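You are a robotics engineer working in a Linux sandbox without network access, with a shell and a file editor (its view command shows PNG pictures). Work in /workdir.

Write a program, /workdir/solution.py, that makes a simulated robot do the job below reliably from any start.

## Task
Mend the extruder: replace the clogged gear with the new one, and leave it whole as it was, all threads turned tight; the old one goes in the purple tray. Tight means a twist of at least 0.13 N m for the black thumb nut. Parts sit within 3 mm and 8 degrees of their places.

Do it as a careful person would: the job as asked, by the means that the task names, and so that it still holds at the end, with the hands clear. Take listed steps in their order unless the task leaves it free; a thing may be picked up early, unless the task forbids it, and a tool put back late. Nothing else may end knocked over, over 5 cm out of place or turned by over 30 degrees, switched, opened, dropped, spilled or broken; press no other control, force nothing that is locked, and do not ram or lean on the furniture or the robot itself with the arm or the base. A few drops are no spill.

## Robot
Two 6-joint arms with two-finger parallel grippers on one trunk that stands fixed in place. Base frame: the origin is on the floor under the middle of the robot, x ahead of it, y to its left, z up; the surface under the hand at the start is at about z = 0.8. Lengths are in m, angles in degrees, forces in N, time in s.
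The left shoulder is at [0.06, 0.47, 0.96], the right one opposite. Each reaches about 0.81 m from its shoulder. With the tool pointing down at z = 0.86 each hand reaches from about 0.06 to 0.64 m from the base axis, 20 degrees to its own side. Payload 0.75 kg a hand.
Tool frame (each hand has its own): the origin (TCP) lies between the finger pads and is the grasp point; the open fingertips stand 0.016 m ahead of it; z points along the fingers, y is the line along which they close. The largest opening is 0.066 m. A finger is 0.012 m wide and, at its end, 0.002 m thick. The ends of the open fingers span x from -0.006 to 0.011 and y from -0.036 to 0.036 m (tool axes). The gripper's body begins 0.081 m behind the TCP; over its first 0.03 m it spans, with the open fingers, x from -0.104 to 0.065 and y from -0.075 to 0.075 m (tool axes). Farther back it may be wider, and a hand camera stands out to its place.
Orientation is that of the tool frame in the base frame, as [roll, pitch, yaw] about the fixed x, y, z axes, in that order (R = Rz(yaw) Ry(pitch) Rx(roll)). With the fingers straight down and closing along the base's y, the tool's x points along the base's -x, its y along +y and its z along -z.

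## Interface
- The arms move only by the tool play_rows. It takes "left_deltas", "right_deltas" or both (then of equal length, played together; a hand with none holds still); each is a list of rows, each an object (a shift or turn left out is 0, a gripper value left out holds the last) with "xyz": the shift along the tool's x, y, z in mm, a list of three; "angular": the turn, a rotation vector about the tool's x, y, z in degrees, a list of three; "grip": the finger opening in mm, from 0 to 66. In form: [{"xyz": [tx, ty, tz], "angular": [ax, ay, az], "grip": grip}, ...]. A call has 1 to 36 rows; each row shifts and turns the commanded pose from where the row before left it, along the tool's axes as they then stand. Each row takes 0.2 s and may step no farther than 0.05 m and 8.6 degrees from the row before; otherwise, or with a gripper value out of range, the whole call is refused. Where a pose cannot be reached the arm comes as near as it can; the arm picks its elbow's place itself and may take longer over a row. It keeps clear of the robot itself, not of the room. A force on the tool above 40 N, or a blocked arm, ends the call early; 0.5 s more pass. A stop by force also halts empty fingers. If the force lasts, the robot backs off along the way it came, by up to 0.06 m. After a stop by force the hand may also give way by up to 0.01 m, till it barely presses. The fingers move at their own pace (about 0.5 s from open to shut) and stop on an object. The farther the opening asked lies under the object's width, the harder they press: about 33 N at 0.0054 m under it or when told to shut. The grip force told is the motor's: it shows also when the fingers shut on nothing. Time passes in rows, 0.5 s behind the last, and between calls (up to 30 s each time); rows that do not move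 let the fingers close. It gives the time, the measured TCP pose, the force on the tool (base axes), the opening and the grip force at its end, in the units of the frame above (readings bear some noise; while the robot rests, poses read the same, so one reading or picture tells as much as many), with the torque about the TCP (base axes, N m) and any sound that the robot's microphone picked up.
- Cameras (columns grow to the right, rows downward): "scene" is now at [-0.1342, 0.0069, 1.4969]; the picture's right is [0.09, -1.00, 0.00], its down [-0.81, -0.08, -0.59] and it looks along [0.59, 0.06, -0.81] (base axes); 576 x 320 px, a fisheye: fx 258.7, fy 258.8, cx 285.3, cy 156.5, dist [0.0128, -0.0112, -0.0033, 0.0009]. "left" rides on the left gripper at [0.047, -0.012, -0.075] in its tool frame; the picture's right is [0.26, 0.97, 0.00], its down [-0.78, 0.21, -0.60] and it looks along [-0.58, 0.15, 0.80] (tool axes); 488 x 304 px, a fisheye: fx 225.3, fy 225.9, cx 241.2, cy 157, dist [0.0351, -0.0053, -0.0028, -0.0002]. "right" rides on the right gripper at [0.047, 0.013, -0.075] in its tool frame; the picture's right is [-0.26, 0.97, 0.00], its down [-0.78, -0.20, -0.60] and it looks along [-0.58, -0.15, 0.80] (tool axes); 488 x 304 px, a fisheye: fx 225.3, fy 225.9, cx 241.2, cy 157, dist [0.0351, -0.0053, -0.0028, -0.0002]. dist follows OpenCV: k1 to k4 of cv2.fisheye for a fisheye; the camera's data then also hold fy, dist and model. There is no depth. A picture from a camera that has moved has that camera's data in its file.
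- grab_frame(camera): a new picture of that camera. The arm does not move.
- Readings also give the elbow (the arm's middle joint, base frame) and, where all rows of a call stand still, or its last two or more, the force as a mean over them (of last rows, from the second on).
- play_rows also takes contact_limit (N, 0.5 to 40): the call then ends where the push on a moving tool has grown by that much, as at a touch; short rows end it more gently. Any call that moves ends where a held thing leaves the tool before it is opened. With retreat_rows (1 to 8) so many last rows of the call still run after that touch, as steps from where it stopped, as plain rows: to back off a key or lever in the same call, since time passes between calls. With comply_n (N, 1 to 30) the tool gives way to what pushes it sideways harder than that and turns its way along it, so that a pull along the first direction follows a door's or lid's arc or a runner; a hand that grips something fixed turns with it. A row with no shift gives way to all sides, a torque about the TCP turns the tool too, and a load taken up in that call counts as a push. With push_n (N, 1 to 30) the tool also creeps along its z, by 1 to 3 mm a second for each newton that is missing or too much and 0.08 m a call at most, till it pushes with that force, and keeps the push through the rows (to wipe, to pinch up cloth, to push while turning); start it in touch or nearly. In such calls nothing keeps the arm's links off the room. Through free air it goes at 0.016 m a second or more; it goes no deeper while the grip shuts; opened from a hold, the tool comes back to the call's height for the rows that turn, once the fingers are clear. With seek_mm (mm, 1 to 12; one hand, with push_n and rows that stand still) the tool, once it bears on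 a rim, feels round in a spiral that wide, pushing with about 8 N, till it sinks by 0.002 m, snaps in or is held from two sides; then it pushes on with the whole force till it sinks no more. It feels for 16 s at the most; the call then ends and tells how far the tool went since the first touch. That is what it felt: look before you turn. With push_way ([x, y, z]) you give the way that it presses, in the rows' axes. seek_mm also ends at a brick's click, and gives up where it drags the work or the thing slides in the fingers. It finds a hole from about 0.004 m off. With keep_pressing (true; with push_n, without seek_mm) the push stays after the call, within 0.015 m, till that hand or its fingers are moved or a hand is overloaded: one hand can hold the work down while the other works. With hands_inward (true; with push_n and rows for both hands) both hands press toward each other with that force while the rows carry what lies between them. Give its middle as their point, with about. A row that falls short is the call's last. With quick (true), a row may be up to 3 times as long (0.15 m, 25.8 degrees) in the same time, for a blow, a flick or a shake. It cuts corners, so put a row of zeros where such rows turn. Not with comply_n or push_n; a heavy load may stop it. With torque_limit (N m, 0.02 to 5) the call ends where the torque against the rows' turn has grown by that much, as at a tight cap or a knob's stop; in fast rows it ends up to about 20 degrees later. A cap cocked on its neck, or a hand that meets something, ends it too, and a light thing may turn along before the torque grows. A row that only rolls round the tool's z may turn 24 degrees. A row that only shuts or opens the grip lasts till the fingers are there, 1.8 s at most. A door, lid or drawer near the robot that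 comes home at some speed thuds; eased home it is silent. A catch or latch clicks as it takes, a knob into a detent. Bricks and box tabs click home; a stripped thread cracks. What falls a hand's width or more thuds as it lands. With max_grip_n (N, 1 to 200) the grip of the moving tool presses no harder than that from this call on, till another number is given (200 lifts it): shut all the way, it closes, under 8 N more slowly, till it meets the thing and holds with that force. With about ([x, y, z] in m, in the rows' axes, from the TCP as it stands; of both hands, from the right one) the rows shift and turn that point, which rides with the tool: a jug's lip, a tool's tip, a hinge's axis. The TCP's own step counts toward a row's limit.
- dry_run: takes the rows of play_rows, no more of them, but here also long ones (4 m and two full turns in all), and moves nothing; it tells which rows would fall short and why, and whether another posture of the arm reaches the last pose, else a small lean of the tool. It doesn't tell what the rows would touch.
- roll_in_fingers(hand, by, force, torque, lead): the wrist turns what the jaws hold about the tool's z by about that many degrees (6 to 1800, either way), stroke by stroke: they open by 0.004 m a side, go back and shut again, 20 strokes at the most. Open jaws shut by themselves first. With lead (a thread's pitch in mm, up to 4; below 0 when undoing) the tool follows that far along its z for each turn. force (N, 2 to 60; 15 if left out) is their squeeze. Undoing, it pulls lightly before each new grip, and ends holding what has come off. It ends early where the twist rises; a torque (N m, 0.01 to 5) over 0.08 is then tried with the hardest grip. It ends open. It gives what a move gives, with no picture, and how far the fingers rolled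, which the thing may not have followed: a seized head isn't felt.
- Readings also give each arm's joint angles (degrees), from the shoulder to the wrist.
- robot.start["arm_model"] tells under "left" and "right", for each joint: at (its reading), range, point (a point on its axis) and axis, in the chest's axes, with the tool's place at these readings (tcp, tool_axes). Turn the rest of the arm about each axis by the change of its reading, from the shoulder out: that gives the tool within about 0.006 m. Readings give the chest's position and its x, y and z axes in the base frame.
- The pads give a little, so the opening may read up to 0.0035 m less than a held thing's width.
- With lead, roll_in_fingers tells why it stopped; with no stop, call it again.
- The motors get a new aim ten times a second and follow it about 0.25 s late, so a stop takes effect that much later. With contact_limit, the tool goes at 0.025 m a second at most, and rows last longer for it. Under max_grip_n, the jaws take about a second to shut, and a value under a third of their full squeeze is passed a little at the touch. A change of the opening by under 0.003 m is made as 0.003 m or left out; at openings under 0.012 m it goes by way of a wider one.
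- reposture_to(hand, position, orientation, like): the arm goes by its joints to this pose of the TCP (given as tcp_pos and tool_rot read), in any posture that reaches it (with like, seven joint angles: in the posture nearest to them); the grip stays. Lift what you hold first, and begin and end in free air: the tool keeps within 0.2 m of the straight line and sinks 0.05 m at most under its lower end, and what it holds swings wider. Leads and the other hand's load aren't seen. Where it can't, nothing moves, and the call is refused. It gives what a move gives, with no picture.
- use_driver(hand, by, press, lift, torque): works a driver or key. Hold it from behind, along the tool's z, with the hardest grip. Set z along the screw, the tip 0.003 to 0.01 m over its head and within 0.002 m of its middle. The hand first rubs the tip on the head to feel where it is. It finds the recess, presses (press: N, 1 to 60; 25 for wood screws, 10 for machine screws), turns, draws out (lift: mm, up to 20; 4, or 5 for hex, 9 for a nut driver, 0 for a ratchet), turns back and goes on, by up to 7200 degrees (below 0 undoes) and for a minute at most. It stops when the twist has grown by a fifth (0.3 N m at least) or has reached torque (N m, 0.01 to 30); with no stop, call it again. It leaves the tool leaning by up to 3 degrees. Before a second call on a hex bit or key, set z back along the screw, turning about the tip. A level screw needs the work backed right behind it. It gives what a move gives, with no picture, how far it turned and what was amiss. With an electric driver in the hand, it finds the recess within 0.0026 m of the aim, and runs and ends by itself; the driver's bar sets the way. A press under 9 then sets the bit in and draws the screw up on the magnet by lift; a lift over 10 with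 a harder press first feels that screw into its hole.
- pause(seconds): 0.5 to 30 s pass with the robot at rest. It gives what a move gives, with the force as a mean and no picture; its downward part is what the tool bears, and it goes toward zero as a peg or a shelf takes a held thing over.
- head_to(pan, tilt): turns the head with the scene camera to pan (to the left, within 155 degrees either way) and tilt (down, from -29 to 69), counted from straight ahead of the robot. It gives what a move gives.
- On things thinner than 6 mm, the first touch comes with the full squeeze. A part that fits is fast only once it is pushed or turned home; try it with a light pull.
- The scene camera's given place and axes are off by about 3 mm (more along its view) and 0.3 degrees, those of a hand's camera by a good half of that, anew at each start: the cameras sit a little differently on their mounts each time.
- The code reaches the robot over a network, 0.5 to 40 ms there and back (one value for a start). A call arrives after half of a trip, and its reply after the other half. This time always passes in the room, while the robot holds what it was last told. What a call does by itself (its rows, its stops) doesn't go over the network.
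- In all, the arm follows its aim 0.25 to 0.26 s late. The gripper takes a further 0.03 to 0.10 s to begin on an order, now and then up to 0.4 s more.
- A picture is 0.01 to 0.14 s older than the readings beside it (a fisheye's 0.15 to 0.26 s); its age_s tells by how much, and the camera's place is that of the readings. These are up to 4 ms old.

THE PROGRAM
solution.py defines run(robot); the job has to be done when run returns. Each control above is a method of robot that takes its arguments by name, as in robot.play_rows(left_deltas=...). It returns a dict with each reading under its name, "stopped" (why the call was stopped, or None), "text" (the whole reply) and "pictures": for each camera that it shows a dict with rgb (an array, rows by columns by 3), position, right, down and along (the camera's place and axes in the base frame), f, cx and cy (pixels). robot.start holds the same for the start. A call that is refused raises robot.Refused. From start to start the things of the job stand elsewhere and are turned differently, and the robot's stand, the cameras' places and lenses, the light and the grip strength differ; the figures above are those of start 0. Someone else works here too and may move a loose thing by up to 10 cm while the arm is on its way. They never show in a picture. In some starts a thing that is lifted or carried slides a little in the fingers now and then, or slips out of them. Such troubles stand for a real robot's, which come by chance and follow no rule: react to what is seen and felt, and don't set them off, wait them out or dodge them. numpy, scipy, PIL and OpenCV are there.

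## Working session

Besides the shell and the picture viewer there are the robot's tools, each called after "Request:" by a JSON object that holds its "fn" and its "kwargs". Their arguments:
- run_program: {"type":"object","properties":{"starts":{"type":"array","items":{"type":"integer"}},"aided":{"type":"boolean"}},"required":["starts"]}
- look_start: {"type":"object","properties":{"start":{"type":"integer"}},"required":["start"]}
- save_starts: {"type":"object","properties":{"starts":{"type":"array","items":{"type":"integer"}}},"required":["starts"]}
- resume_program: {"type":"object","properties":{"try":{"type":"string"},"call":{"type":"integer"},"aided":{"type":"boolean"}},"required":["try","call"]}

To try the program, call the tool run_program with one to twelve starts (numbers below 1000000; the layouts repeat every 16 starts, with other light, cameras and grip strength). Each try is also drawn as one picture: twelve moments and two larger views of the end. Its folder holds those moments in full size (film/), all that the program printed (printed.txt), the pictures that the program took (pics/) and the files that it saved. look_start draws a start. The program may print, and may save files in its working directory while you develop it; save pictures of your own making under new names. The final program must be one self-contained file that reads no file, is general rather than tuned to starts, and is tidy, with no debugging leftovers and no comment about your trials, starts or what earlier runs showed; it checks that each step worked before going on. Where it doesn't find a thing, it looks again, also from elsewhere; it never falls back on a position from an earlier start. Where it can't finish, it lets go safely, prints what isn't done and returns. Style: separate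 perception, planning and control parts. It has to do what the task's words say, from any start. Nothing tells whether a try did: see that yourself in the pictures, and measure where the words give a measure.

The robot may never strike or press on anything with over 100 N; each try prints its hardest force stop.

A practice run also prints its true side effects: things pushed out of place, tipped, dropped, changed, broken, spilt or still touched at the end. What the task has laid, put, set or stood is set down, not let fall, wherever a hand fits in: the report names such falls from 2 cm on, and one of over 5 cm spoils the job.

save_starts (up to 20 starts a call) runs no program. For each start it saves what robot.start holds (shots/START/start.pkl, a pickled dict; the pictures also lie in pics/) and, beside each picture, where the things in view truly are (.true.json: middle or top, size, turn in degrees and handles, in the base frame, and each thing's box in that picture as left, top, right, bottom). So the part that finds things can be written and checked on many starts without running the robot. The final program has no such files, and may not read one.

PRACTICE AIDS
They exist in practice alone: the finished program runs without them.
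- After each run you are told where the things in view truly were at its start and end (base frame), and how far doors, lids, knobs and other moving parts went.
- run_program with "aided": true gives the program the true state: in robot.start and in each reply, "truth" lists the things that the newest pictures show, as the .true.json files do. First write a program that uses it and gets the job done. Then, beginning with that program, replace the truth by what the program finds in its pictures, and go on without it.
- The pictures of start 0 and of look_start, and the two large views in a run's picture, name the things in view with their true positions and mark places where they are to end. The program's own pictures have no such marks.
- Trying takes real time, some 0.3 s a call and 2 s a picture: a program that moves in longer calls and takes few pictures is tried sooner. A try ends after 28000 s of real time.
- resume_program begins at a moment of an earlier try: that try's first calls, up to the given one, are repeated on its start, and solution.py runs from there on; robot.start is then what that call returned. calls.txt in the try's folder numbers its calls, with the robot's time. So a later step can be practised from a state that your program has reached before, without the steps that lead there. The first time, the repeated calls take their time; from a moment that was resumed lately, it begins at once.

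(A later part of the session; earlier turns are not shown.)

```bash
cd /workdir && cat src/g_plan.py src/h_arm.py
```

```text
# ---------------------------------------------------------------- planning

WRIST, SPAN = 200., 585.                      # from the wrist to the TCP, and at most from the shoulder to the wrist
EASY_REACH = 520.                             # so far from the shoulder the work is done
CRUISE = TABLE + 130                          # with the TCP so high, hand and load clear everything
MOST_ROLL, MOST_LEAN, TIPPING_LEAN = 160., 45, 48
LEVER_WAY = ((100, 75, 72), (72, 66, 74), (56, 58, 74), (39, 53.5, 74), (39, 53.5, 74))      # back, height, lean
VIEWS = ((0, 0, 0, 90), (0, 0, 140, 0), (65, 28, 20, 0), (0, 32, 0, 0), (-65, 28, -20, 0), (0, 0, -140, 0), (0, 0, 0, 0))


def outward(shoulder, pose):
    return bearing(pose[:3, 3] - shoulder)


def distance(shoulder, pose):
    return norm(pose[:2, 3] - shoulder[:2])


def roll_for(shoulder, tool):
    return wrap(yaw_of(tool @ hand(0)) - outward(shoulder, tool))


def in_reach(shoulder, tool):
    return norm(apply(tool, (0, 0, -WRIST)) - shoulder) <= SPAN


def leaned(shoulder, tool, ahead=0.):
    """The tool's pose, leaned outward about a point so far ahead of it, as far as it takes to reach it."""
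    axis, pivot = np.r_[heading(outward(shoulder, tool) - 90), 0], shift(*apply(tool, (0, 0, ahead)))
    for lean in range(0, 70, 2):
        pose = pivot @ frame(turn(lean * axis)) @ inverse(pivot) @ tool
        if in_reach(shoulder, pose):
            break
    return pose


def raised(shoulder, tool):
    """The tool's pose, drawn back along its axis to the cruising height."""
    return leaned(shoulder, tool @ shift(z=max(CRUISE - tool[2, 3], 0) / tool[2, 2]))


def low_way(shoulder, bench, tools, points):
    """The tool's poses, each just so high that these points, which ride with it, clear the things."""
    heights = [tool[2, 3] + (bench.floor(apply(tool, points)) - apply(tool, points)[:, 2]).max() for tool in tools]
    return [leaned(shoulder, shift(z=height - tool[2, 3]) @ tool)
            for tool, height in zip(tools, ndimage.maximum_filter1d(heights, 3))]


def overview(shoulder, spot, roll=0., height=190.):
    """A pose from which the hand's camera has the table round a spot in view."""
    tool = standing(spot) @ hand(bearing(spot[:2] - shoulder[:2]) + roll) @ shift(45, 0, -height)
    return leaned(shoulder, tool, height)


def views_of(shoulder, extruder):
    """Poses with the extruder in view that differ in every joint: leaned to several sides, rolled and set back."""
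    middle, out = shift(*extruder[:2, 3], TABLE + 55), outward(shoulder, extruder)
    return [leaned(shoulder, middle @ hand(out + side, lean) @ spin(-roll) @ shift(back, 0, -85), 85)
            for side, lean, roll, back in VIEWS]


def hand_points(opening):
    """Points on the fingers, the gripper's body, its cameras, the wrist and the line of sight, in the tool's frame."""
    fingers = [finger.corners for back in (5, -15, -40, -65) for finger in finger_solids(opening, back)]
    body = [(x, y, -81) for x in (-22, 22) for y in np.linspace(-75, 75, 9)]
    cameras = [(x, y, z) for x, z in ((45, -81), (65, -81), (65, -110), (-60, -90), (-104, -96), (-114, -117))
               for y in (-24, 0, 24)]
    wrist = grid((-35, 35), (-35, 35)).reshape(-1, 2)
    return np.vstack([*fingers, body, cameras, np.c_[wrist, np.full(4, -WRIST)], np.linspace((47, 0, -75), (8, 0, 0), 6)])


def least_lean(shoulder, part, places, side):
    """The least lean with which the part can be held at all the places; None if it is out of reach."""
    for lean in range(0, MOST_LEAN + 1, 3):
        if all(in_reach(shoulder, place @ inverse(part.grasp(side, lean))) for place in places):
            return lean
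    return None


def side_on_pin(shoulder, bench, part):
    """The yaw against the extruder at which the fingers have room to take a part off its pin or put it on."""
    rolls = [abs(roll_for(shoulder, bench.extruder.pose @ hand(side))) for side in part.sides]
    return min(zip(part.sides, rolls), key=lambda option: (option[1] > MOST_ROLL - 10, part.sides.index(option[0])))[0]


def best_grasp(shoulder, bench, part, opening, wish=0.):
    """The grasp that leaves the hand the most room to take a loose part, with about the wished roll if it can."""
    out = outward(shoulder, part.pose) - yaw_of(part.foot())
    points, options = hand_points(opening), []
    for rank, side in enumerate(part.rest.sides or out + np.arange(-150, 151, 15)):
        roll, lean = wrap(side - out), least_lean(shoulder, part, [part.pose], side)
        if lean is None or abs(roll) > MOST_ROLL:
            continue
        tool = part.pose @ inverse(part.grasp(side, lean))
        swept = np.vstack([apply(tool @ shift(z=-back), points) for back in (0, 25, 50, 80)])
        cost = lean - 2 * min(bench.gap(swept, but=[part]).min(), 22) + .02 * abs(roll - wish)
        cost += 2 * rank * bool(part.rest.sides)
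        if part.period:
            cost += 100 * (abs(roll_for(shoulder, bench.extruder.pose @ hand(side))) > MOST_ROLL - 8)
        options.append((cost, side, lean))
    return part.grasp(*min(options)[1:]) if options else None


def free_spot(shoulder, bench, near, radius):
    """A spot for a part of this radius that is near the given one, well clear of all else and within easy reach."""
    spots = grid(np.arange(150, 600, 10.), np.arange(-450, 451, 10.)).reshape(-1, 2)
    points = np.c_[spots, np.full(len(spots), TABLE + 5)]
    room = np.minimum(bench.gap(points), bench.ground.to_edge(points) + 10) - radius
    cost = norm(spots - near[:2]) + 3 * np.maximum(65 - room, 0) + 1000 * (room < 30)
    cost += 20 * np.maximum(105 + radius - norm(spots - bench.extruder.pose[:2, 3]), 0)
    cost += 20 * np.maximum(170 - bench.ground.to_bulk(points), 0)
    cost += sum(1000 * (norm(spots - spot) < 100) for spot in bench.ground.shunned)
    reach = norm(spots - shoulder[:2])
    cost += 20 * np.maximum(reach - EASY_REACH, 0) + 4 * np.maximum(EASY_REACH - 200 - reach, 0)
    return spots[cost.argmin()]


def turning_place(shoulder, bench):
    """A level frame on the table that leaves the hand room to lean both ways along its x axis."""
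    points = np.vstack([apply(hand(0, lean) @ shift(z=-back), hand_points(50))
                        for lean in (TIPPING_LEAN, TIPPING_LEAN - 90) for back in (18, 55)])
    feet = [standing(shoulder[:2] + reach * heading(angle), angle + side)
            for side in (-90, 90, -115, 115, -68, 68, -135, 135) for reach in (400, 370, 430, 340, 460) for angle in range(-70, 1, 7)]

    def room(foot):
        spot = apply(foot, (0, 0, 5))
        return min(bench.gap(apply(foot, points)).min(), bench.gap(spot) - 30, bench.ground.to_edge(spot) - 50, 45)

    return max(feet, key=room)


def spot_in_tray(shoulder, tray):
    """The spot on the tray's floor that is nearest to the arm and still leaves the fingers room."""
    towards = apply(inverse(tray), shoulder)[:2]
    share = np.clip((distance(shoulder, tray) - EASY_REACH) / 60, 0, 1)
    return apply(tray, (*(share * np.clip(25 * unit(towards), (-22, -8), (22, 8))), TRAY_FLOOR))


def slide_room(bench, poses):
    """The least gap that the extruder keeps in these poses."""
    outline = [(x, y, 5) for x in (-21, 0, 21) for y in (-21, 0, 21)] + [(LEVER_X, -45, 45), (4, 29, 45)]
    points = np.vstack([apply(pose, outline) for pose in poses])
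    return min(bench.gap(points, but=[bench.extruder]).min(), bench.ground.to_edge(points).min() - 10)


def slid(pose, way, count=8):
    return [shift(*(share * way)) @ pose for share in np.linspace(0, 1, count + 1)[1:]]


def nearer_nut(shoulder, bench):
    return min(bench.nuts, key=lambda nut: distance(shoulder, bench.place_of(nut)))


def working_place(shoulder, bench):
    """The shortest free way along which the extruder slides into easy reach."""
    pose, options = bench.extruder.pose, []
    for way in grid(*[np.arange(-200, 201, 10.)] * 2).reshape(-1, 2):
        goal = shift(*way) @ pose
        if EASY_REACH - 70 < distance(shoulder, goal) < EASY_REACH - 10:
            around = min(slide_room(bench, [goal]), 45)
            options.append((norm(way) - 2 * around - 10 * min(slide_room(bench, slid(pose, way)), 15), way))
    if not options:
        raise Trouble('the extruder is out of reach')
    return min(options, key=lambda option: option[0])[1]


def poses_before_lever(shoulder, extruder):
    """Two poses in the arm's own plane from which the way to the lever begins."""
    yaw = outward(shoulder, extruder)
    return [shift(*(extruder[:2, 3] - back * heading(yaw)), TABLE + z) @ hand(yaw, lean)
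            for back, z, lean in ((200, 170, 30), (125, 105, 72))]


def lever_poses(extruder):
    """The way of the hand that holds the extruder by its lever."""
    return [extruder @ shift(LEVER_X, -back, z) @ hand(90, lean) for back, z, lean in LEVER_WAY]


def clockwise(angle):
    """The turn to the same yaw that does not undo a nut, unless it is a slight one."""
    return (angle - 12) % 360 - 348


def holding_place(worker, helper, bench, nut):
    """How to slide the extruder by this nut, and to which yaw to turn it then, so that the helper can hold its lever."""
    pose, pivot = bench.extruder.pose, bench.place_of(nut)[:2, 3]
    corridor = np.vstack([apply(tool @ shift(z=-back), hand_points(34))
                          for tool in lever_poses(np.eye(4))[::3] for back in (0, 30)])
    options = []
    for way in grid(*[np.arange(-195, 196, 15.)] * 2).reshape(-1, 2):
        spot = pivot + way
        if not (330 < norm(spot - worker[:2]) < EASY_REACH + 5 and 520 < norm(spot - helper[:2]) < 735):
            continue
        moved = shift(*way) @ pose
        for aside in (0, -12, 12):
            angle = clockwise(bearing(spot - helper[:2]) - 90 + aside - yaw_of(pose))
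            goal = about(moved, nut.pin, angle)
            if distance(worker, goal) > EASY_REACH + 5:
                continue
            swept = slid(pose, way) + [about(moved, nut.pin, share * angle) for share in np.linspace(0, 1, 24)]
            room = bench.gap(apply(goal, corridor), but=[bench.extruder]).min()
            cost = norm(way) + 4 * abs(aside) - 12 * min(slide_room(bench, swept), 22) - 12 * min(room, 25)
            options.append((cost, way, yaw_of(goal)))
    if not options:
        raise Trouble('there is no place where both arms reach the extruder')
    return min(options, key=lambda option: option[0])[1:]


# ---------------------------------------------------------------- control: the arms

LEAST_ELBOW = 20.
OFFSET_DOUBT = np.array([1, 1.2, 1.5, 3, 2.5, 6])                                   # how far a joint's reading may be off
GAINS = np.array([55, 265, 227, 15, 37, 10.4])                                      # N m for each radian of lag
LAG = np.array([[-.28, -1.1, -.35, -.2, -.4, -.35], [.28, .2, .55, .2, 0, .35]])    # going down, going up


class Chain:
    """The kinematics of one arm; its last joint counts against the tool's z."""

    def __init__(self, start, side):
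        model = start['arm_model'][side]
        self.joints = [i for i, axis in enumerate(model['axis']) if np.any(axis)]
        chest = frame(nearest_rotation(start['chest axes']).T, 1000 * np.array(start['chest position']))
        self.sense = np.r_[np.ones(5), -np.sign(np.dot(model['axis'][-1], model['tool_axes'][2]))]
        self.home = self.sense * np.array(model['at'], float)[self.joints]
        self.limits = np.sort(self.sense * np.array(model['range'], float)[self.joints].T, 0)
        self.axes = self.sense[:, None] * unit(np.array(model['axis'], float)[self.joints]) @ chest[:3, :3].T
        self.points = apply(chest, 1000 * np.array(model['point'])[self.joints])
        self.tool = chest @ frame(nearest_rotation(model['tool_axes']).T, 1000 * np.array(model['tcp']))
        self.shoulder = self.points[1]

    def forward(self, angles):
        """The tool's pose and how it changes with each joint."""
        pose, axes, points = np.eye(4), [], []
        for axis, point, angle in zip(self.axes, self.points, angles - self.home):
            axes.append(pose[:3, :3] @ axis)
            points.append(apply(pose, point))
            rotation = turn(axis * angle)
            pose = pose @ frame(rotation, point - rotation @ point)
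        pose = pose @ self.tool
        return pose, np.hstack([np.radians(np.cross(axes, pose[:3, 3] - points)), axes]).T

    def solve(self, pose, angles):
        """The joint angles for a pose, next to the given ones; None where there are none."""
        for _ in range(60):
            now, slopes = self.forward(angles)
            miss = difference(pose, now)
            if abs(miss).max() < 1e-3:
                return angles
            step = np.linalg.solve(slopes.T @ slopes + 1e-4 * np.eye(6), slopes.T @ miss)
            angles = angles + step / max(1, abs(step).max() / 20)
        return None

    def solve_rolled(self, pose, angles, roll):
        """The same for the pose's place and z axis, with the last joint at the given angle."""
        now = self.forward(angles)[0]
        found = self.solve(frame(swing(now[:3, 2], pose[:3, 2]) @ now[:3, :3], pose[:3, 3]), angles)
        return None if found is None else np.r_[found[:5], roll]

    def allows(self, angles):
        return angles[2] > LEAST_ELBOW and bool(((angles > self.limits[0] + 2) & (angles < self.limits[1] - 2)).all())


class Arm:
    """One arm, steered by its joints so that the lag which friction leaves in each can be made up for."""

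    def __init__(self, robot, side):
        self.robot, self.side = robot, side
        self.chain = Chain(robot.start, side)
        self.shoulder = self.chain.shoulder
        self.offsets = np.zeros(6)            # from the joints' readings to their true angles
        self.trim = np.zeros(3)               # what is added to a goal to end on it
        self.load = 0.                        # the width of what the fingers hold
        self.take(robot.start)
        self.aim = self.pose                  # the commanded pose, as the readings count
        self.mount = inverse(self.pose) @ camera_pose(robot.start['pictures'][side])

    @property
    def angles(self):
        return self.readings + self.offsets

    @property
    def pose(self):
        return self.chain.forward(self.angles)[0]

    def take(self, reading):
        """Keeps a reading, with the joint angles made finer by the tool's pose."""
        side = self.side
        told = frame(Rotation.from_euler('xyz', reading[side + '_tool_rot'], degrees=True).as_matrix(),
                     1000 * np.array(reading[side + '_tcp_pos']))
        angles = self.chain.sense * np.array(reading[side + '_joint angles'], float)[self.chain.joints]
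        pose, slopes = self.chain.forward(angles)
        self.readings = angles + np.linalg.solve(slopes.T @ slopes + np.eye(6), slopes.T @ difference(told, pose))
        self.opening = 1000 * reading[side + '_width']
        self.twist = reading[side + '_ft_torque'][2]

    def has_lost_load(self):
        return self.opening < self.load - 5

    def play(self, rows):
        for first in range(0, len(rows), 36):
            reply = self.robot.play_rows(**{self.side + '_deltas': rows[first:first + 36]})
            self.take(reply)
            if reply['stopped'] or 'commanded pose is now the measured' in reply['text']:
                self.aim = self.chain.forward(self.readings)[0]
                if not self.has_lost_load():
                    raise Blocked(self.side, reply['stopped'], self.pose[:2, 3])
            if self.has_lost_load():
                raise Trouble('the %s hand lost what it held' % self.side)

    def steer(self, path, still=2):
        """Aims the joints at one set of angles after the other."""
        rows = []
        for angles in path:
            goal = self.chain.forward(angles - self.offsets)[0]
            step = difference(inverse(self.aim) @ goal, np.eye(4))
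            count = int(max(norm(step[:3]) / 48, norm(step[3:]) / 8.4)) + 1
            for i in range(count):
                rows.append({'xyz': (turn(-step[3:] * i / count) @ step[:3] / count).tolist(),
                             'angular': (step[3:] / count).tolist()})
            self.aim = goal
        self.play(rows + [{}] * still)

    def follow(self, path, still=2):
        """Takes the joints along a path, each led by its lag; if the arm is stopped, it goes a little way back."""
        last, lag, led = self.angles, LAG.mean(0), []
        passed = np.array([last, *path])
        for angles in path:
            lag = np.where(angles > last + .03, LAG[1], np.where(angles < last - .03, LAG[0], lag))
            last = np.where(abs(angles - last) > .03, angles, last)
            led.append(angles + lag)
        try:
            self.steer(led, still)
        except Blocked:
            self.steer(passed[norm(passed - self.angles).argmin()::-1][:3] + LAG.mean(0))
            raise

    def angles_for(self, pose):
        angles = self.chain.solve_rolled(pose, self.angles, 0.)
        if angles is not None:
            angles[5] = wrap(-yaw_of(inverse(self.chain.forward(angles)[0]) @ pose))
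        if angles is None or not self.chain.allows(angles - self.offsets):
            raise Trouble('a place is out of the %s arm\'s reach' % self.side)
        return angles

    def path_through(self, poses, step):
        """Joint angles along straight lines through the poses, with the last joint turning evenly."""
        begin, angles, path = self.pose, self.angles, []
        for pose in poses:
            roll = self.angles_for(pose)[5]
            way, lean = pose[:3, 3] - begin[:3, 3], turn_vector(swing(begin[:3, 2], pose[:3, 2]))
            count = int(max(norm(way) / step, norm(lean) / 6, abs(roll - angles[5]) / 6)) + 1
            for share, last in zip(np.arange(1, count + 1) / count, np.linspace(angles[5], roll, count + 1)[1:]):
                between = frame(turn(lean * share) @ begin[:3, :3], begin[:3, 3] + way * share)
                angles = self.chain.solve_rolled(between, angles, last)
                if angles is None:
                    raise Trouble('a way is out of the %s arm\'s reach' % self.side)
                path.append(angles)
            begin = pose
        return path

    def move(self, *poses, step=25., still=2):
        self.follow(self.path_through(poses, step), still)

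    def unbend(self, pose):
        """Goes by the joints to a pose in the arm's plane that bends the wrist the other way. Gives the path."""
        ends = [self.angles, self.chain.solve(pose, np.r_[self.angles[:3], 0, -30, 0])]
        if ends[1] is None or not self.chain.allows(ends[1]):
            raise Trouble('the lever is out of the %s arm\'s reach' % self.side)
        path = np.linspace(*ends, 18)
        path[:, 3] = self.offsets[3]
        self.follow(path, still=0)
        return list(path)

    def land(self, pose, rise=9., free=True, still=3):
        """Comes down on a pose, each joint always from the same side, and learns what it still misses by."""
        goal = shift(*self.trim) @ pose
        aside = 2.5 * heading(outward(self.shoulder, pose) + 90)
        self.move(shift(*aside, rise) @ goal, still=0)
        self.move(shift(z=.65 * rise) @ goal, goal, step=3.5, still=still)
        miss = np.clip(pose[:3, 3] - self.pose[:3, 3], -4, 4) * [1, 1, free]
        self.trim = np.clip(self.trim + .6 * miss, -6, 6)

    def touch_down(self, pose, doubt):
        """Lowers the tool through a pose until something holds it up."""
        self.move(shift(z=doubt) @ pose, step=8)
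        lag = self.pose[2, 3] - pose[2, 3] - doubt
        for z in np.arange(doubt - 3, -doubt - 10, -3):
            self.move(shift(z=z) @ pose, still=1)
            if self.pose[2, 3] - pose[2, 3] - z > lag + 2.5:
                return
        raise Trouble('nothing was there to set the part on')

    def roll(self, angle, still=2, step=23.9):
        """Turns the last joint alone; with the tool down, positive is anticlockwise from above."""
        count = int(abs(angle) / step) + 1
        self.aim = self.aim @ spin(-angle)
        self.play([{'angular': [0, 0, -angle / count]}] * count + [{}] * still)

    def wring(self):
        """Turns a little clockwise, slowly, and gives the twist before it eases off."""
        self.roll(-5, still=0, step=1.1)
        return self.twist

    def press(self, force, aside=(0, 0), still=1):
        """Bears down with about this force from where the arm stands, aiming so far aside."""
        slopes = self.chain.forward(self.angles)[1]
        load = slopes[2] * -force * 180 / np.pi / 1000
        beside = np.linalg.solve(slopes, [*self.trim + (*aside, 0), 0, 0, 0])
        self.steer([self.angles + LAG.mean(0) + np.degrees(load / GAINS) + beside], still)

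    def open(self, opening):
        self.load = 0.
        if abs(opening - self.opening) > 3:
            self.play([{'grip': opening}])

    def shuts_on(self, width):
        """Shuts the fingers; says whether they hold something of this width."""
        self.play([{'grip': 0}])
        self.load = width if abs(self.opening - width) < 3.5 else 0.
        return self.load > 0

    def picture(self):
        """A new picture, with the joint angles at which it was taken."""
        data = self.robot.grab_frame(camera=self.side)['pictures'][self.side]
        picture = Picture(data, self.pose @ self.mount, [(finger_solids(self.opening), self.pose)])
        picture.readings = self.readings
        return picture

    def calibrate_camera(self):
        """Finds how the camera sits on its mount, from where the fingers show."""
        picture = self.picture()
        picture.riders = []
        pose, share = fit(picture, finger_solids(self.opening, -30), self.pose, (2.5, 2.5, 2.5, .01, .01, .01),
                          radii=(10, 6, 4, 2, 2))
        if share > .4:
            self.mount = shift(*-(inverse(self.pose) @ pose)[:3, 3]) @ self.mount

    def calibrate_joints(self, outlines, pose, doubt):
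        """Finds the joints' offsets from outlines of one thing, which stands at about this pose. Gives its pose."""
        def placed(values):
            return shift(*values[6:8]) @ pose @ spin(values[8])

        def misses(values):
            cameras = [self.chain.forward(outline.picture.readings + values[:6])[0] @ self.mount for outline in outlines]
            return [outline.misses(outline.picture.pose @ inverse(camera) @ placed(values))[outline.clear > .5]
                    for outline, camera in zip(outlines, cameras)]

        def terms(values):
            return np.concatenate([*(miss * 8 / np.sqrt(len(miss)) for miss in misses(values)),
                                   values / np.r_[OFFSET_DOUBT, doubt]])

        values = least_squares(terms, np.r_[self.offsets, 0, 0, 0], loss='soft_l1').x
        if max(np.median(abs(miss)) for miss in misses(values)) > 2.5:
            raise Trouble('the views of the extruder do not agree')
        self.offsets = values[:6]
        return placed(values)
```

```bash
cd /workdir && cat src/i_hand.py
```

```text
# ---------------------------------------------------------------- control: what a hand can do

STROKE, SHORT_STROKE = 300., 55.
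AIMED_TWIST, LEAST_TWIST = .24, .19           # N m, beyond the wrist's own friction
NUDGES = [(0, 0), (0, 0)] + [1.2 * heading(angle) for angle in (0, 180, 90, 270)]


class Hand:
    """One arm at work on the bench, guided by its camera."""

    def __init__(self, arm, bench):
        self.arm, self.bench, self.shoulder = arm, bench, arm.shoulder
        self.part = None                      # what it carries
        self.gripped = self.grasp = None      # that part's pose in the tool's frame, as taken and as last seen
        self.way_in = []                      # the joint angles on the way to the lever

    # moving

    def rise(self):
        arm = self.arm
        tool = self.carrying([arm.pose])[0] if self.part else raised(self.shoulder, arm.pose)
        if tool[2, 3] > arm.pose[2, 3] + 4:
            arm.move(tool, step=15, still=0)

    def carrying(self, tools):
        load = apply(self.grasp, np.vstack([solid.corners for solid in self.part.solids]))
        return low_way(self.shoulder, self.bench, tools, np.vstack([hand_points(self.arm.opening), load]))

    def travel(self, pose, still=3):
        """Goes to a pose: straight if it is near, else over all things, and with a load no higher than need be."""
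        arm, way = self.arm, []
        roll = arm.angles_for(pose)[5] - arm.angles[5]
        if norm((pose - arm.pose)[:2, 3]) > 35 or abs(roll) > 40:
            self.rise()
            if abs(roll) > 40:
                arm.roll(roll, still=0)
            way = [raised(self.shoulder, pose)]
            if self.part:
                way = self.carrying([arm.pose] + [arm.chain.forward(angles)[0] for angles in arm.path_through([pose], 20)])
        arm.move(*way, pose, step=25, still=still)

    def park(self):
        self.rise()
        side = np.sign(self.shoulder[1])
        self.travel(shift(310, 400 * side, 1080) @ hand(-16 * side), still=0)

    # looking

    def look(self):
        """A new picture; how the carried part sits in the fingers is measured in it."""
        picture, tool = self.arm.picture(), self.arm.pose
        if self.part:
            pose, share = track(picture, self.part.solids, tool @ self.gripped, (.6, .6, 2, .5, .5, 1),
                                self.bench.bodies(), radius=15)
            if share > LEAST_SHARE:
                self.grasp = inverse(tool) @ pose
                slide = (pose - tool @ self.gripped)[2, 3]
                if abs(slide) > 2.5:
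                    self.gripped = inverse(tool) @ shift(z=slide) @ tool @ self.gripped
            picture.riders.append((self.part.solids, tool @ self.grasp))
        return picture

    def calibrate(self, told, doubt):
        """Looks at the extruder from several postures and learns how far the joints' readings are off.

        Another camera has told where the extruder is, with this doubt; it may have been moved since.
        """
        extruder, pictures = self.bench.extruder, []
        for pose in views_of(self.shoulder, extruder.pose):
            self.travel(pose)
            pictures.append(self.arm.picture())
        outlines, seen = self.bench.outlines_of_extruder(pictures)
        if len(outlines) < len(pictures) - 2:
            raise Missing(extruder)
        if norm((seen - told)[:2, 3]) > 35:
            told, doubt = seen, 50
        told = standing(told[:2, 3], yaw_of(seen))
        extruder.pose = self.arm.calibrate_joints(outlines, told, (doubt, doubt, 20))

    def examine(self, part, spot):
        """Looks closely from three sides for a part near a spot; says whether it is there."""
        bench, pictures = self.bench, []
        self.arm.open(66)
        for roll in (-115, 0, 115):
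            tool = standing(spot) @ hand(bearing(spot - self.shoulder[:2]) + roll) @ shift(10)
            self.travel(low_way(self.shoulder, bench, [tool], hand_points(66) + (0, 0, 15))[0])
            pictures.append(self.look())
            if norm(spot - bench.extruder.pose[:2, 3]) < 100:
                bench.sees(pictures[-1], bench.extruder, ROUGH_DOUBT)
        return bench.examine(pictures, part, spot)

    def find(self, thing):
        """Looks for a thing round its last place, from several sides, and then all over the table."""
        bench, last = self.bench, self.bench.place_of(thing)
        if isinstance(thing, Part) and last is not None and self.examine(thing, last[:2, 3]):
            return
        middle = (bench.extruder.pose if last is None else last)[:2, 3]
        sweep = sorted(grid((260, 440), (-300, -150, 0, 150, 300, 450)).reshape(-1, 2), key=lambda spot: norm(spot - middle))
        for spot, roll in [(middle, roll) for roll in (0, 110, -110)] + [(spot, 0) for spot in sweep]:
            if norm(spot - self.shoulder[:2]) > 860:
                continue
            self.travel(overview(self.shoulder, spot, roll))
            picture = self.look()
            places = bench.places_for(picture, thing, spot)
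            if isinstance(thing, Part):
                if any(self.examine(thing, place[:2, 3]) for place in places):
                    return
            elif bench.sees_at(picture, thing, [last, *places]):
                return
        raise Trouble('the %s is nowhere to be found' % thing.name)

    # taking and setting down

    def close_in(self, part, grasp, backs, opening):
        """Brings the open fingers round a part, loose or on its pin, with a look at each distance. Gives the last picture."""
        arm, bench = self.arm, self.bench
        seen = part if part.level is None else bench.extruder

        def goal():
            return bench.place_of(part) @ inverse(grasp)

        arm.open(opening)
        for back in backs:
            self.travel(leaned(self.shoulder, goal() @ shift(z=-back)))
            bench.see(self.look(), seen, ROUGH_DOUBT)
        for _ in range(4):
            arm.land(goal())
            picture = self.look()
            bench.see(picture, seen)
            if (abs((inverse(goal()) @ arm.pose)[:3, 3]) < (1.1, 2, 1.5)).all():
                break
        return picture

    def pinch(self, part):
        if not self.arm.shuts_on(part.width):
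            raise Missing(part)

    def grip(self, part):
        """Shuts the fingers on a part and counts it as carried."""
        grasp = inverse(self.arm.pose) @ self.bench.place_of(part)
        grasp[1, 3] = 0
        self.pinch(part)
        self.part, self.gripped, self.grasp = part, grasp, grasp
        part.pose, part.level, part.rest = None, None, part.rest.plain

    def let_go(self, opening):
        self.arm.press(0, still=0)
        self.arm.open(opening)
        self.part = None

    def pick_up(self, part, wish=0.):
        """Takes a loose part; one that is askew is first set on the table."""
        grasp, askew = best_grasp(self.shoulder, self.bench, part, part.opening + 8, wish), part.is_askew()
        if grasp is None:
            raise Trouble('the %s is out of reach' % part.name)
        picture = self.close_in(part, grasp, (100, 35), part.opening + 8)
        if part in self.bench.nuts and part.rest in part.rests[::2]:
            self.bench.tell_ends(picture, part)
        self.grip(part)
        self.rise()
        if askew:
            self.put_aside(self.arm.pose[:2, 3])
            self.find(part)
            self.pick_up(part, wish)

    def place_over_pin(self):
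        """Where the carried part is, counted from the foot of its pin."""
        return (inverse(self.bench.extruder.pose @ shift(*self.part.pin)) @ self.arm.pose @ self.grasp)[:3, 3]

    def draw_off(self, level):
        """Draws the gripped part up from this level on its pin. Says whether it came off; if not, it is let go."""
        arm, part, low = self.arm, self.part, self.arm.pose
        arm.move(shift(z=part.entry - level + 13) @ low, step=4, still=3)
        if self.bench.sees(self.look(), self.bench.extruder, (6, 6, 5, 1.5, 1.5, 5)):
            if self.place_over_pin()[2] > part.entry + 5:
                return True
        arm.move(low, step=4)
        self.let_go(part.opening)
        part.level = level
        return False

    def take_off(self, part):
        """Takes the cover or a gear off the extruder."""
        self.close_in(part, part.grasp(side_on_pin(self.shoulder, self.bench, part)), (55,), part.opening)
        level = part.level
        self.grip(part)
        if not self.draw_off(level):
            raise Trouble('the %s does not come off' % part.name)

    def set_down(self, tool, doubt):
        """Sets the carried part down where the tool has this pose, and draws back."""
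        arm, part = self.arm, self.part
        self.travel(leaned(self.shoulder, shift(z=doubt + 15) @ tool), still=0)
        arm.touch_down(tool, doubt)
        place = part.rested(arm.pose @ self.grasp)
        self.let_go(part.opening)
        part.pose = place
        arm.move(arm.pose @ shift(z=-35), step=10, still=3)

    def put_at(self, spot, yaw=None):
        """Sets the carried part on the table, turned to this yaw or else with the wrist rolled as it is."""
        part = self.part
        if yaw is None:
            turned = bearing(spot - self.shoulder[:2]) - outward(self.shoulder, self.arm.pose)
            yaw = yaw_of(part.foot(self.arm.pose @ self.grasp)) + turned
        self.set_down(standing(spot, yaw) @ part.rest.pose @ inverse(self.grasp), 4)
        self.bench.see(self.look(), part, ROUGH_DOUBT)

    def put_aside(self, near):
        self.put_at(free_spot(self.shoulder, self.bench, near, self.part.width * .7))

    def stand_up(self, part):
        """Takes the carried part to a roomy place and tips it upright there, a quarter turn at a time."""
        arm, place = self.arm, turning_place(self.shoulder, self.bench)
        self.put_at(place[:2, 3], yaw_of(place) if part.rest.sides else None)
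        if not part.rest.sides:
            part.pose = standing(part.pose[:2, 3], yaw_of(place)) @ part.rest.pose
        while not part.is_upright():
            grasp = part.grasp(0, TIPPING_LEAN)
            arm.move(part.pose @ inverse(grasp) @ shift(z=-40), still=0)
            self.close_in(part, grasp, (40,), part.opening + 8)
            self.grip(part)
            arm.move(shift(z=22) @ arm.pose, step=10, still=0)
            part.rest = part.rests[part.rests.index(part.rest) - 1]
            self.put_at(place[:2, 3], yaw_of(place))

    def put_in_tray(self):
        bench, part = self.bench, self.part
        corners = apply(self.grasp, np.vstack([solid.corners for solid in part.solids]))

        def over_floor(height):
            spot = spot_in_tray(self.shoulder, bench.tray.pose)
            tool = shift(*spot) @ hand(bearing(spot - self.shoulder))
            for _ in range(3):
                points = apply(tool, corners)
                tool = leaned(self.shoulder, shift(*spot + (0, 0, height) - (*points.mean(0)[:2], points[:, 2].min())) @ tool)
            return tool

        self.travel(over_floor(36))
        bench.see(self.look(), bench.tray, ROUGH_DOUBT)
        self.set_down(shift(z=-10) @ over_floor(10), 6)
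        if not bench.sees(self.look(), part, ROUGH_DOUBT):
            self.find(part)
        if not bench.is_in_tray(part):
            raise Trouble('the %s is not in the tray' % part.name)

    # fitting

    def offer(self, part, side):
        """Brings the carried part just over its pin. Gives the tool's pose for a level, and the part's place."""
        arm, bench, extruder = self.arm, self.bench, self.bench.extruder
        yaw = 0 if part.period else side - yaw_of(inverse(self.grasp) @ hand(0))

        def at(level):
            return extruder.pose @ shift(*part.pin, level) @ spin(yaw) @ inverse(self.grasp)

        def place(doubt=CLOSE_DOUBT):
            bench.see(self.look(), extruder, doubt)
            return self.place_over_pin()

        self.travel(at(STUD_TOP + 17))
        place(ROUGH_DOUBT)
        for _ in range(4):
            arm.land(at(part.entry + 4))
            if norm(place()[:2]) < 1.1:
                break
        return at, place

    def put_on(self, part):
        """Puts the carried cover or gear on its pin and pushes it home."""
        arm, bench = self.arm, self.bench
        at, place = self.offer(part, side_on_pin(self.shoulder, bench, part))
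        for nudge in NUDGES:
            arm.land(shift(*nudge) @ at(part.entry - 5.5), rise=14.5, free=False)
            if place()[2] < part.entry - 3:
                break
            arm.move(shift(z=9) @ arm.pose, still=0)
        else:
            raise Trouble('the %s does not go on' % part.name)
        for beyond in (3, 6):
            arm.move(at(part.seat - beyond), step=4, still=3)
            if place()[2] < part.seat + 2.5:
                self.let_go(part.opening)
                part.level = part.seat
                arm.move(arm.pose @ shift(z=-30), step=10, still=3)
                picture = self.look()
                bench.see(picture, bench.extruder)
                if not bench.is_seated(picture, part):
                    part.pose, part.level = bench.place_of(part), None
                    raise Missing(part)
                return
        raise Trouble('the %s does not go home' % part.name)

    # the nuts

    def side_for(self, roll):
        """The tool's yaw against the extruder when the wrist has this roll."""
        pose = self.bench.extruder.pose
        return outward(self.shoulder, pose) + roll - yaw_of(pose)

    def start_nut(self, nut):
        """Sets the carried nut on its stud and gives it a first turn."""
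        arm = self.arm
        at, _ = self.offer(nut, self.side_for(STROKE / 2))
        arm.land(at(nut.entry - 2), rise=11, free=False)
        arm.press(7)
        arm.roll(-SHORT_STROKE, still=3)
        if self.finds_extruder(nut, self.bench.extruder.rested(), -SHORT_STROKE, 8):
            if norm(self.place_over_pin()[:2]) < 2.5 and abs(self.place_over_pin()[2] - nut.entry) < 4.5:
                self.let_go(nut.opening)
                nut.level = nut.entry - PITCH * SHORT_STROKE / 360
                return
        if self.draw_off(nut.entry):
            raise Trouble('the %s missed its stud' % nut.name)

    def come_to_nut(self, nut, grasp):
        """Brings the open hand over a nut on its stud, or rolls it there if it is round the nut already."""
        arm, bench = self.arm, self.bench
        goal = bench.place_of(nut) @ inverse(grasp)
        arm.open(nut.opening)
        if norm((goal - arm.pose)[:3, 3]) < 6:
            arm.roll(arm.angles_for(goal)[5] - arm.angles[5], still=3)
        else:
            self.travel(leaned(self.shoulder, goal @ shift(z=-32)))
        bench.see(self.look(), bench.extruder, ROUGH_DOUBT)

    def finds_extruder(self, nut, expected, least, most):
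        """Looks where the extruder has got to, which may have turned about the nut by an angle in this range."""
        turns = np.linspace(least, most, int((most - least) / 8) + 2)
        self.bench.extruder.pose = expected
        return self.bench.sees(self.look(), self.bench.extruder, guesses=[about(expected, nut.pin, angle) for angle in turns])

    def follow_extruder(self, nut, expected, least, most):
        if not self.finds_extruder(nut, expected, least, most):
            raise Missing(self.bench.extruder)

    def stroke(self, nut, angle, force):
        """Turns a nut once, and the open hand back. Gives how far the extruder turned along with the nut."""
        arm, extruder = self.arm, self.bench.extruder
        before = extruder.rested()
        arm.land(self.bench.place_of(nut) @ inverse(nut.grasp(self.side_for(-np.sign(angle) * STROKE / 2))), rise=6, still=0)
        self.pinch(nut)
        strayed = before[:2, 3] - extruder.station
        arm.press(force, aside=-unit(strayed) * min(.3 * norm(strayed), 4))
        arm.roll(angle, still=0)
        self.let_go(nut.opening)
        arm.roll(-angle, still=3)
        level, nut.level = nut.level, np.clip(nut.level + PITCH * angle / 360, nut.seat, nut.entry)
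        self.follow_extruder(nut, before, min(angle, -8), max(angle, 8))
        along = angle / 2 + wrap(yaw_of(extruder.pose) - yaw_of(before) - angle / 2)
        nut.level = np.clip(level + PITCH * (angle - along) / 360, nut.seat, nut.entry)
        return along

    def unscrew(self, nut):
        """Unscrews a nut and ends holding it."""
        self.come_to_nut(nut, nut.grasp(self.side_for(-STROKE / 2)))
        for force in (14, 20, 26):
            if nut.level > nut.seat + .2 or self.stroke(nut, SHORT_STROKE, force) < SHORT_STROKE / 3:
                break
        else:
            raise Trouble('the %s does not come loose' % nut.name)
        for _ in range(20):
            if nut.level < nut.entry:
                self.stroke(nut, STROKE, 7)
                continue
            self.close_in(nut, nut.grasp(self.side_for(-STROKE / 2)), (), nut.opening)
            self.pinch(nut)
            self.arm.press(4)
            self.arm.roll(STROKE / 2)
            self.arm.press(0, still=3)
            self.follow_extruder(nut, self.bench.extruder.rested(), -8, STROKE / 2)
            self.grip(nut)
            if self.draw_off(nut.entry):
                return
            self.come_to_nut(nut, nut.grasp(self.side_for(-STROKE / 2)))
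        raise Trouble('the %s does not come off' % nut.name)

    def screw_down(self, nut):
        """Turns a nut that is on its stud until it has had its turns and takes the extruder along."""
        self.come_to_nut(nut, nut.grasp(self.side_for(STROKE / 2)))
        for _ in range(24):
            left = (nut.level - nut.seat) / PITCH * 360
            angle = np.clip(left - 80, SHORT_STROKE, STROKE)
            if -self.stroke(nut, -angle, 9) > (14 if left < 140 else .5 * angle):
                nut.level = nut.seat
                return
        raise Trouble('the %s does not screw down' % nut.name)

    def drag(self, nut, way=np.zeros(2), angle=0.):
        """Slides the extruder on the table by a nut that is screwed down, or turns it about that nut."""
        arm, bench, extruder = self.arm, self.bench, self.bench.extruder
        if norm(way) < 10 and abs(angle) < 7:
            return
        side, place = self.side_for(-np.clip(angle, -240, 240) / 2), bench.place_of(nut)
        spot = place[:2, 3] + way
        lean = least_lean(self.shoulder, nut, [place, shift(*way + 6 * unit(way)) @ place], side)
        if lean is None:
            raise Trouble('the extruder is out of reach')
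        self.close_in(nut, nut.grasp(side, lean), (32,), nut.opening)
        self.pinch(nut)
        arm.press(0)
        for _ in range(5):
            before, resting = arm.pose, extruder.rested()
            roll = np.clip(.9 * angle, -MOST_ROLL - arm.angles[5], MOST_ROLL - arm.angles[5])
            moved = shift(*way + min(norm(way) / 2, 3) * unit(way)) @ about(resting, nut.pin, roll)
            arm.move(moved @ inverse(resting) @ before, step=6, still=3)
            self.follow_extruder(nut, extruder.rested(arm.pose @ inverse(before) @ resting), min(-roll, 0) - 40, max(-roll, 0) + 40)
            way = spot - bench.place_of(nut)[:2, 3]
            if abs(angle) >= 7:
                angle -= roll / 2 + wrap(yaw_of(extruder.pose) - yaw_of(resting) - roll / 2)
            if norm(way) < 7 and (abs(angle) < 7 or abs(arm.angles[5]) > MOST_ROLL - 10):
                break
        self.let_go(nut.opening)
        if norm(way) > 15:
            raise Trouble('the extruder does not follow the hand')
        self.drag(nut, angle=angle * (abs(angle) > 12))

    def hold_lever(self):
        """Comes in from the side and grips the extruder's lever."""
        arm, extruder = self.arm, self.bench.extruder
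        above, beside = poses_before_lever(self.shoulder, extruder.pose)
        arm.open(34)
        self.travel(above, still=0)
        self.way_in = arm.unbend(beside)
        trim = np.zeros(3)
        for index in range(len(LEVER_WAY)):
            goal = lever_poses(extruder.rested())[index]
            path = arm.path_through([shift(*trim) @ goal], 7)
            arm.follow(path, still=3)
            self.way_in += path
            trim = np.clip(trim + .7 * (goal - arm.pose)[:3, 3], -6, 6)
            pose, share = track(arm.picture(), extruder.shape(flank=True), extruder.rested(), (4, 4, 4, 1, 1, 2))
            if share < LEAST_SHARE:
                raise Trouble('the lever is not in view')
            extruder.pose = pose
        if not arm.shuts_on(6):
            raise Trouble('the fingers missed the lever')
        arm.press(0)

    def leave_lever(self):
        self.let_go(34)
        self.arm.follow(self.way_in[::-1], still=0)
        self.way_in = []

    def tighten(self, nut):
        """Turns a nut tight while the extruder is held, with the camera's side of the hand towards the holder."""
        arm = self.arm
        roll = np.clip(roll_for(self.shoulder, self.bench.extruder.pose @ hand(90)) + 40, 80 - MOST_ROLL, MOST_ROLL - 5)
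        grasp = shift(.8) @ nut.grasp(self.side_for(roll))
        for _ in range(6):
            self.close_in(nut, grasp, (28,), nut.opening)
            friction, twists, best = np.median([arm.wring() for _ in range(3)]), [0.], 0.
            self.pinch(nut)
            arm.press(5)
            while best < AIMED_TWIST and len(twists) <= 12:
                twists.append(arm.wring() - friction)
                best = max(best, np.mean(twists[-2:]))
            self.let_go(nut.opening)
            if best > LEAST_TWIST:
                print('The %s took %.2f N m.' % (nut.name, best))
                return
        raise Trouble('the %s does not get tight' % nut.name)
```

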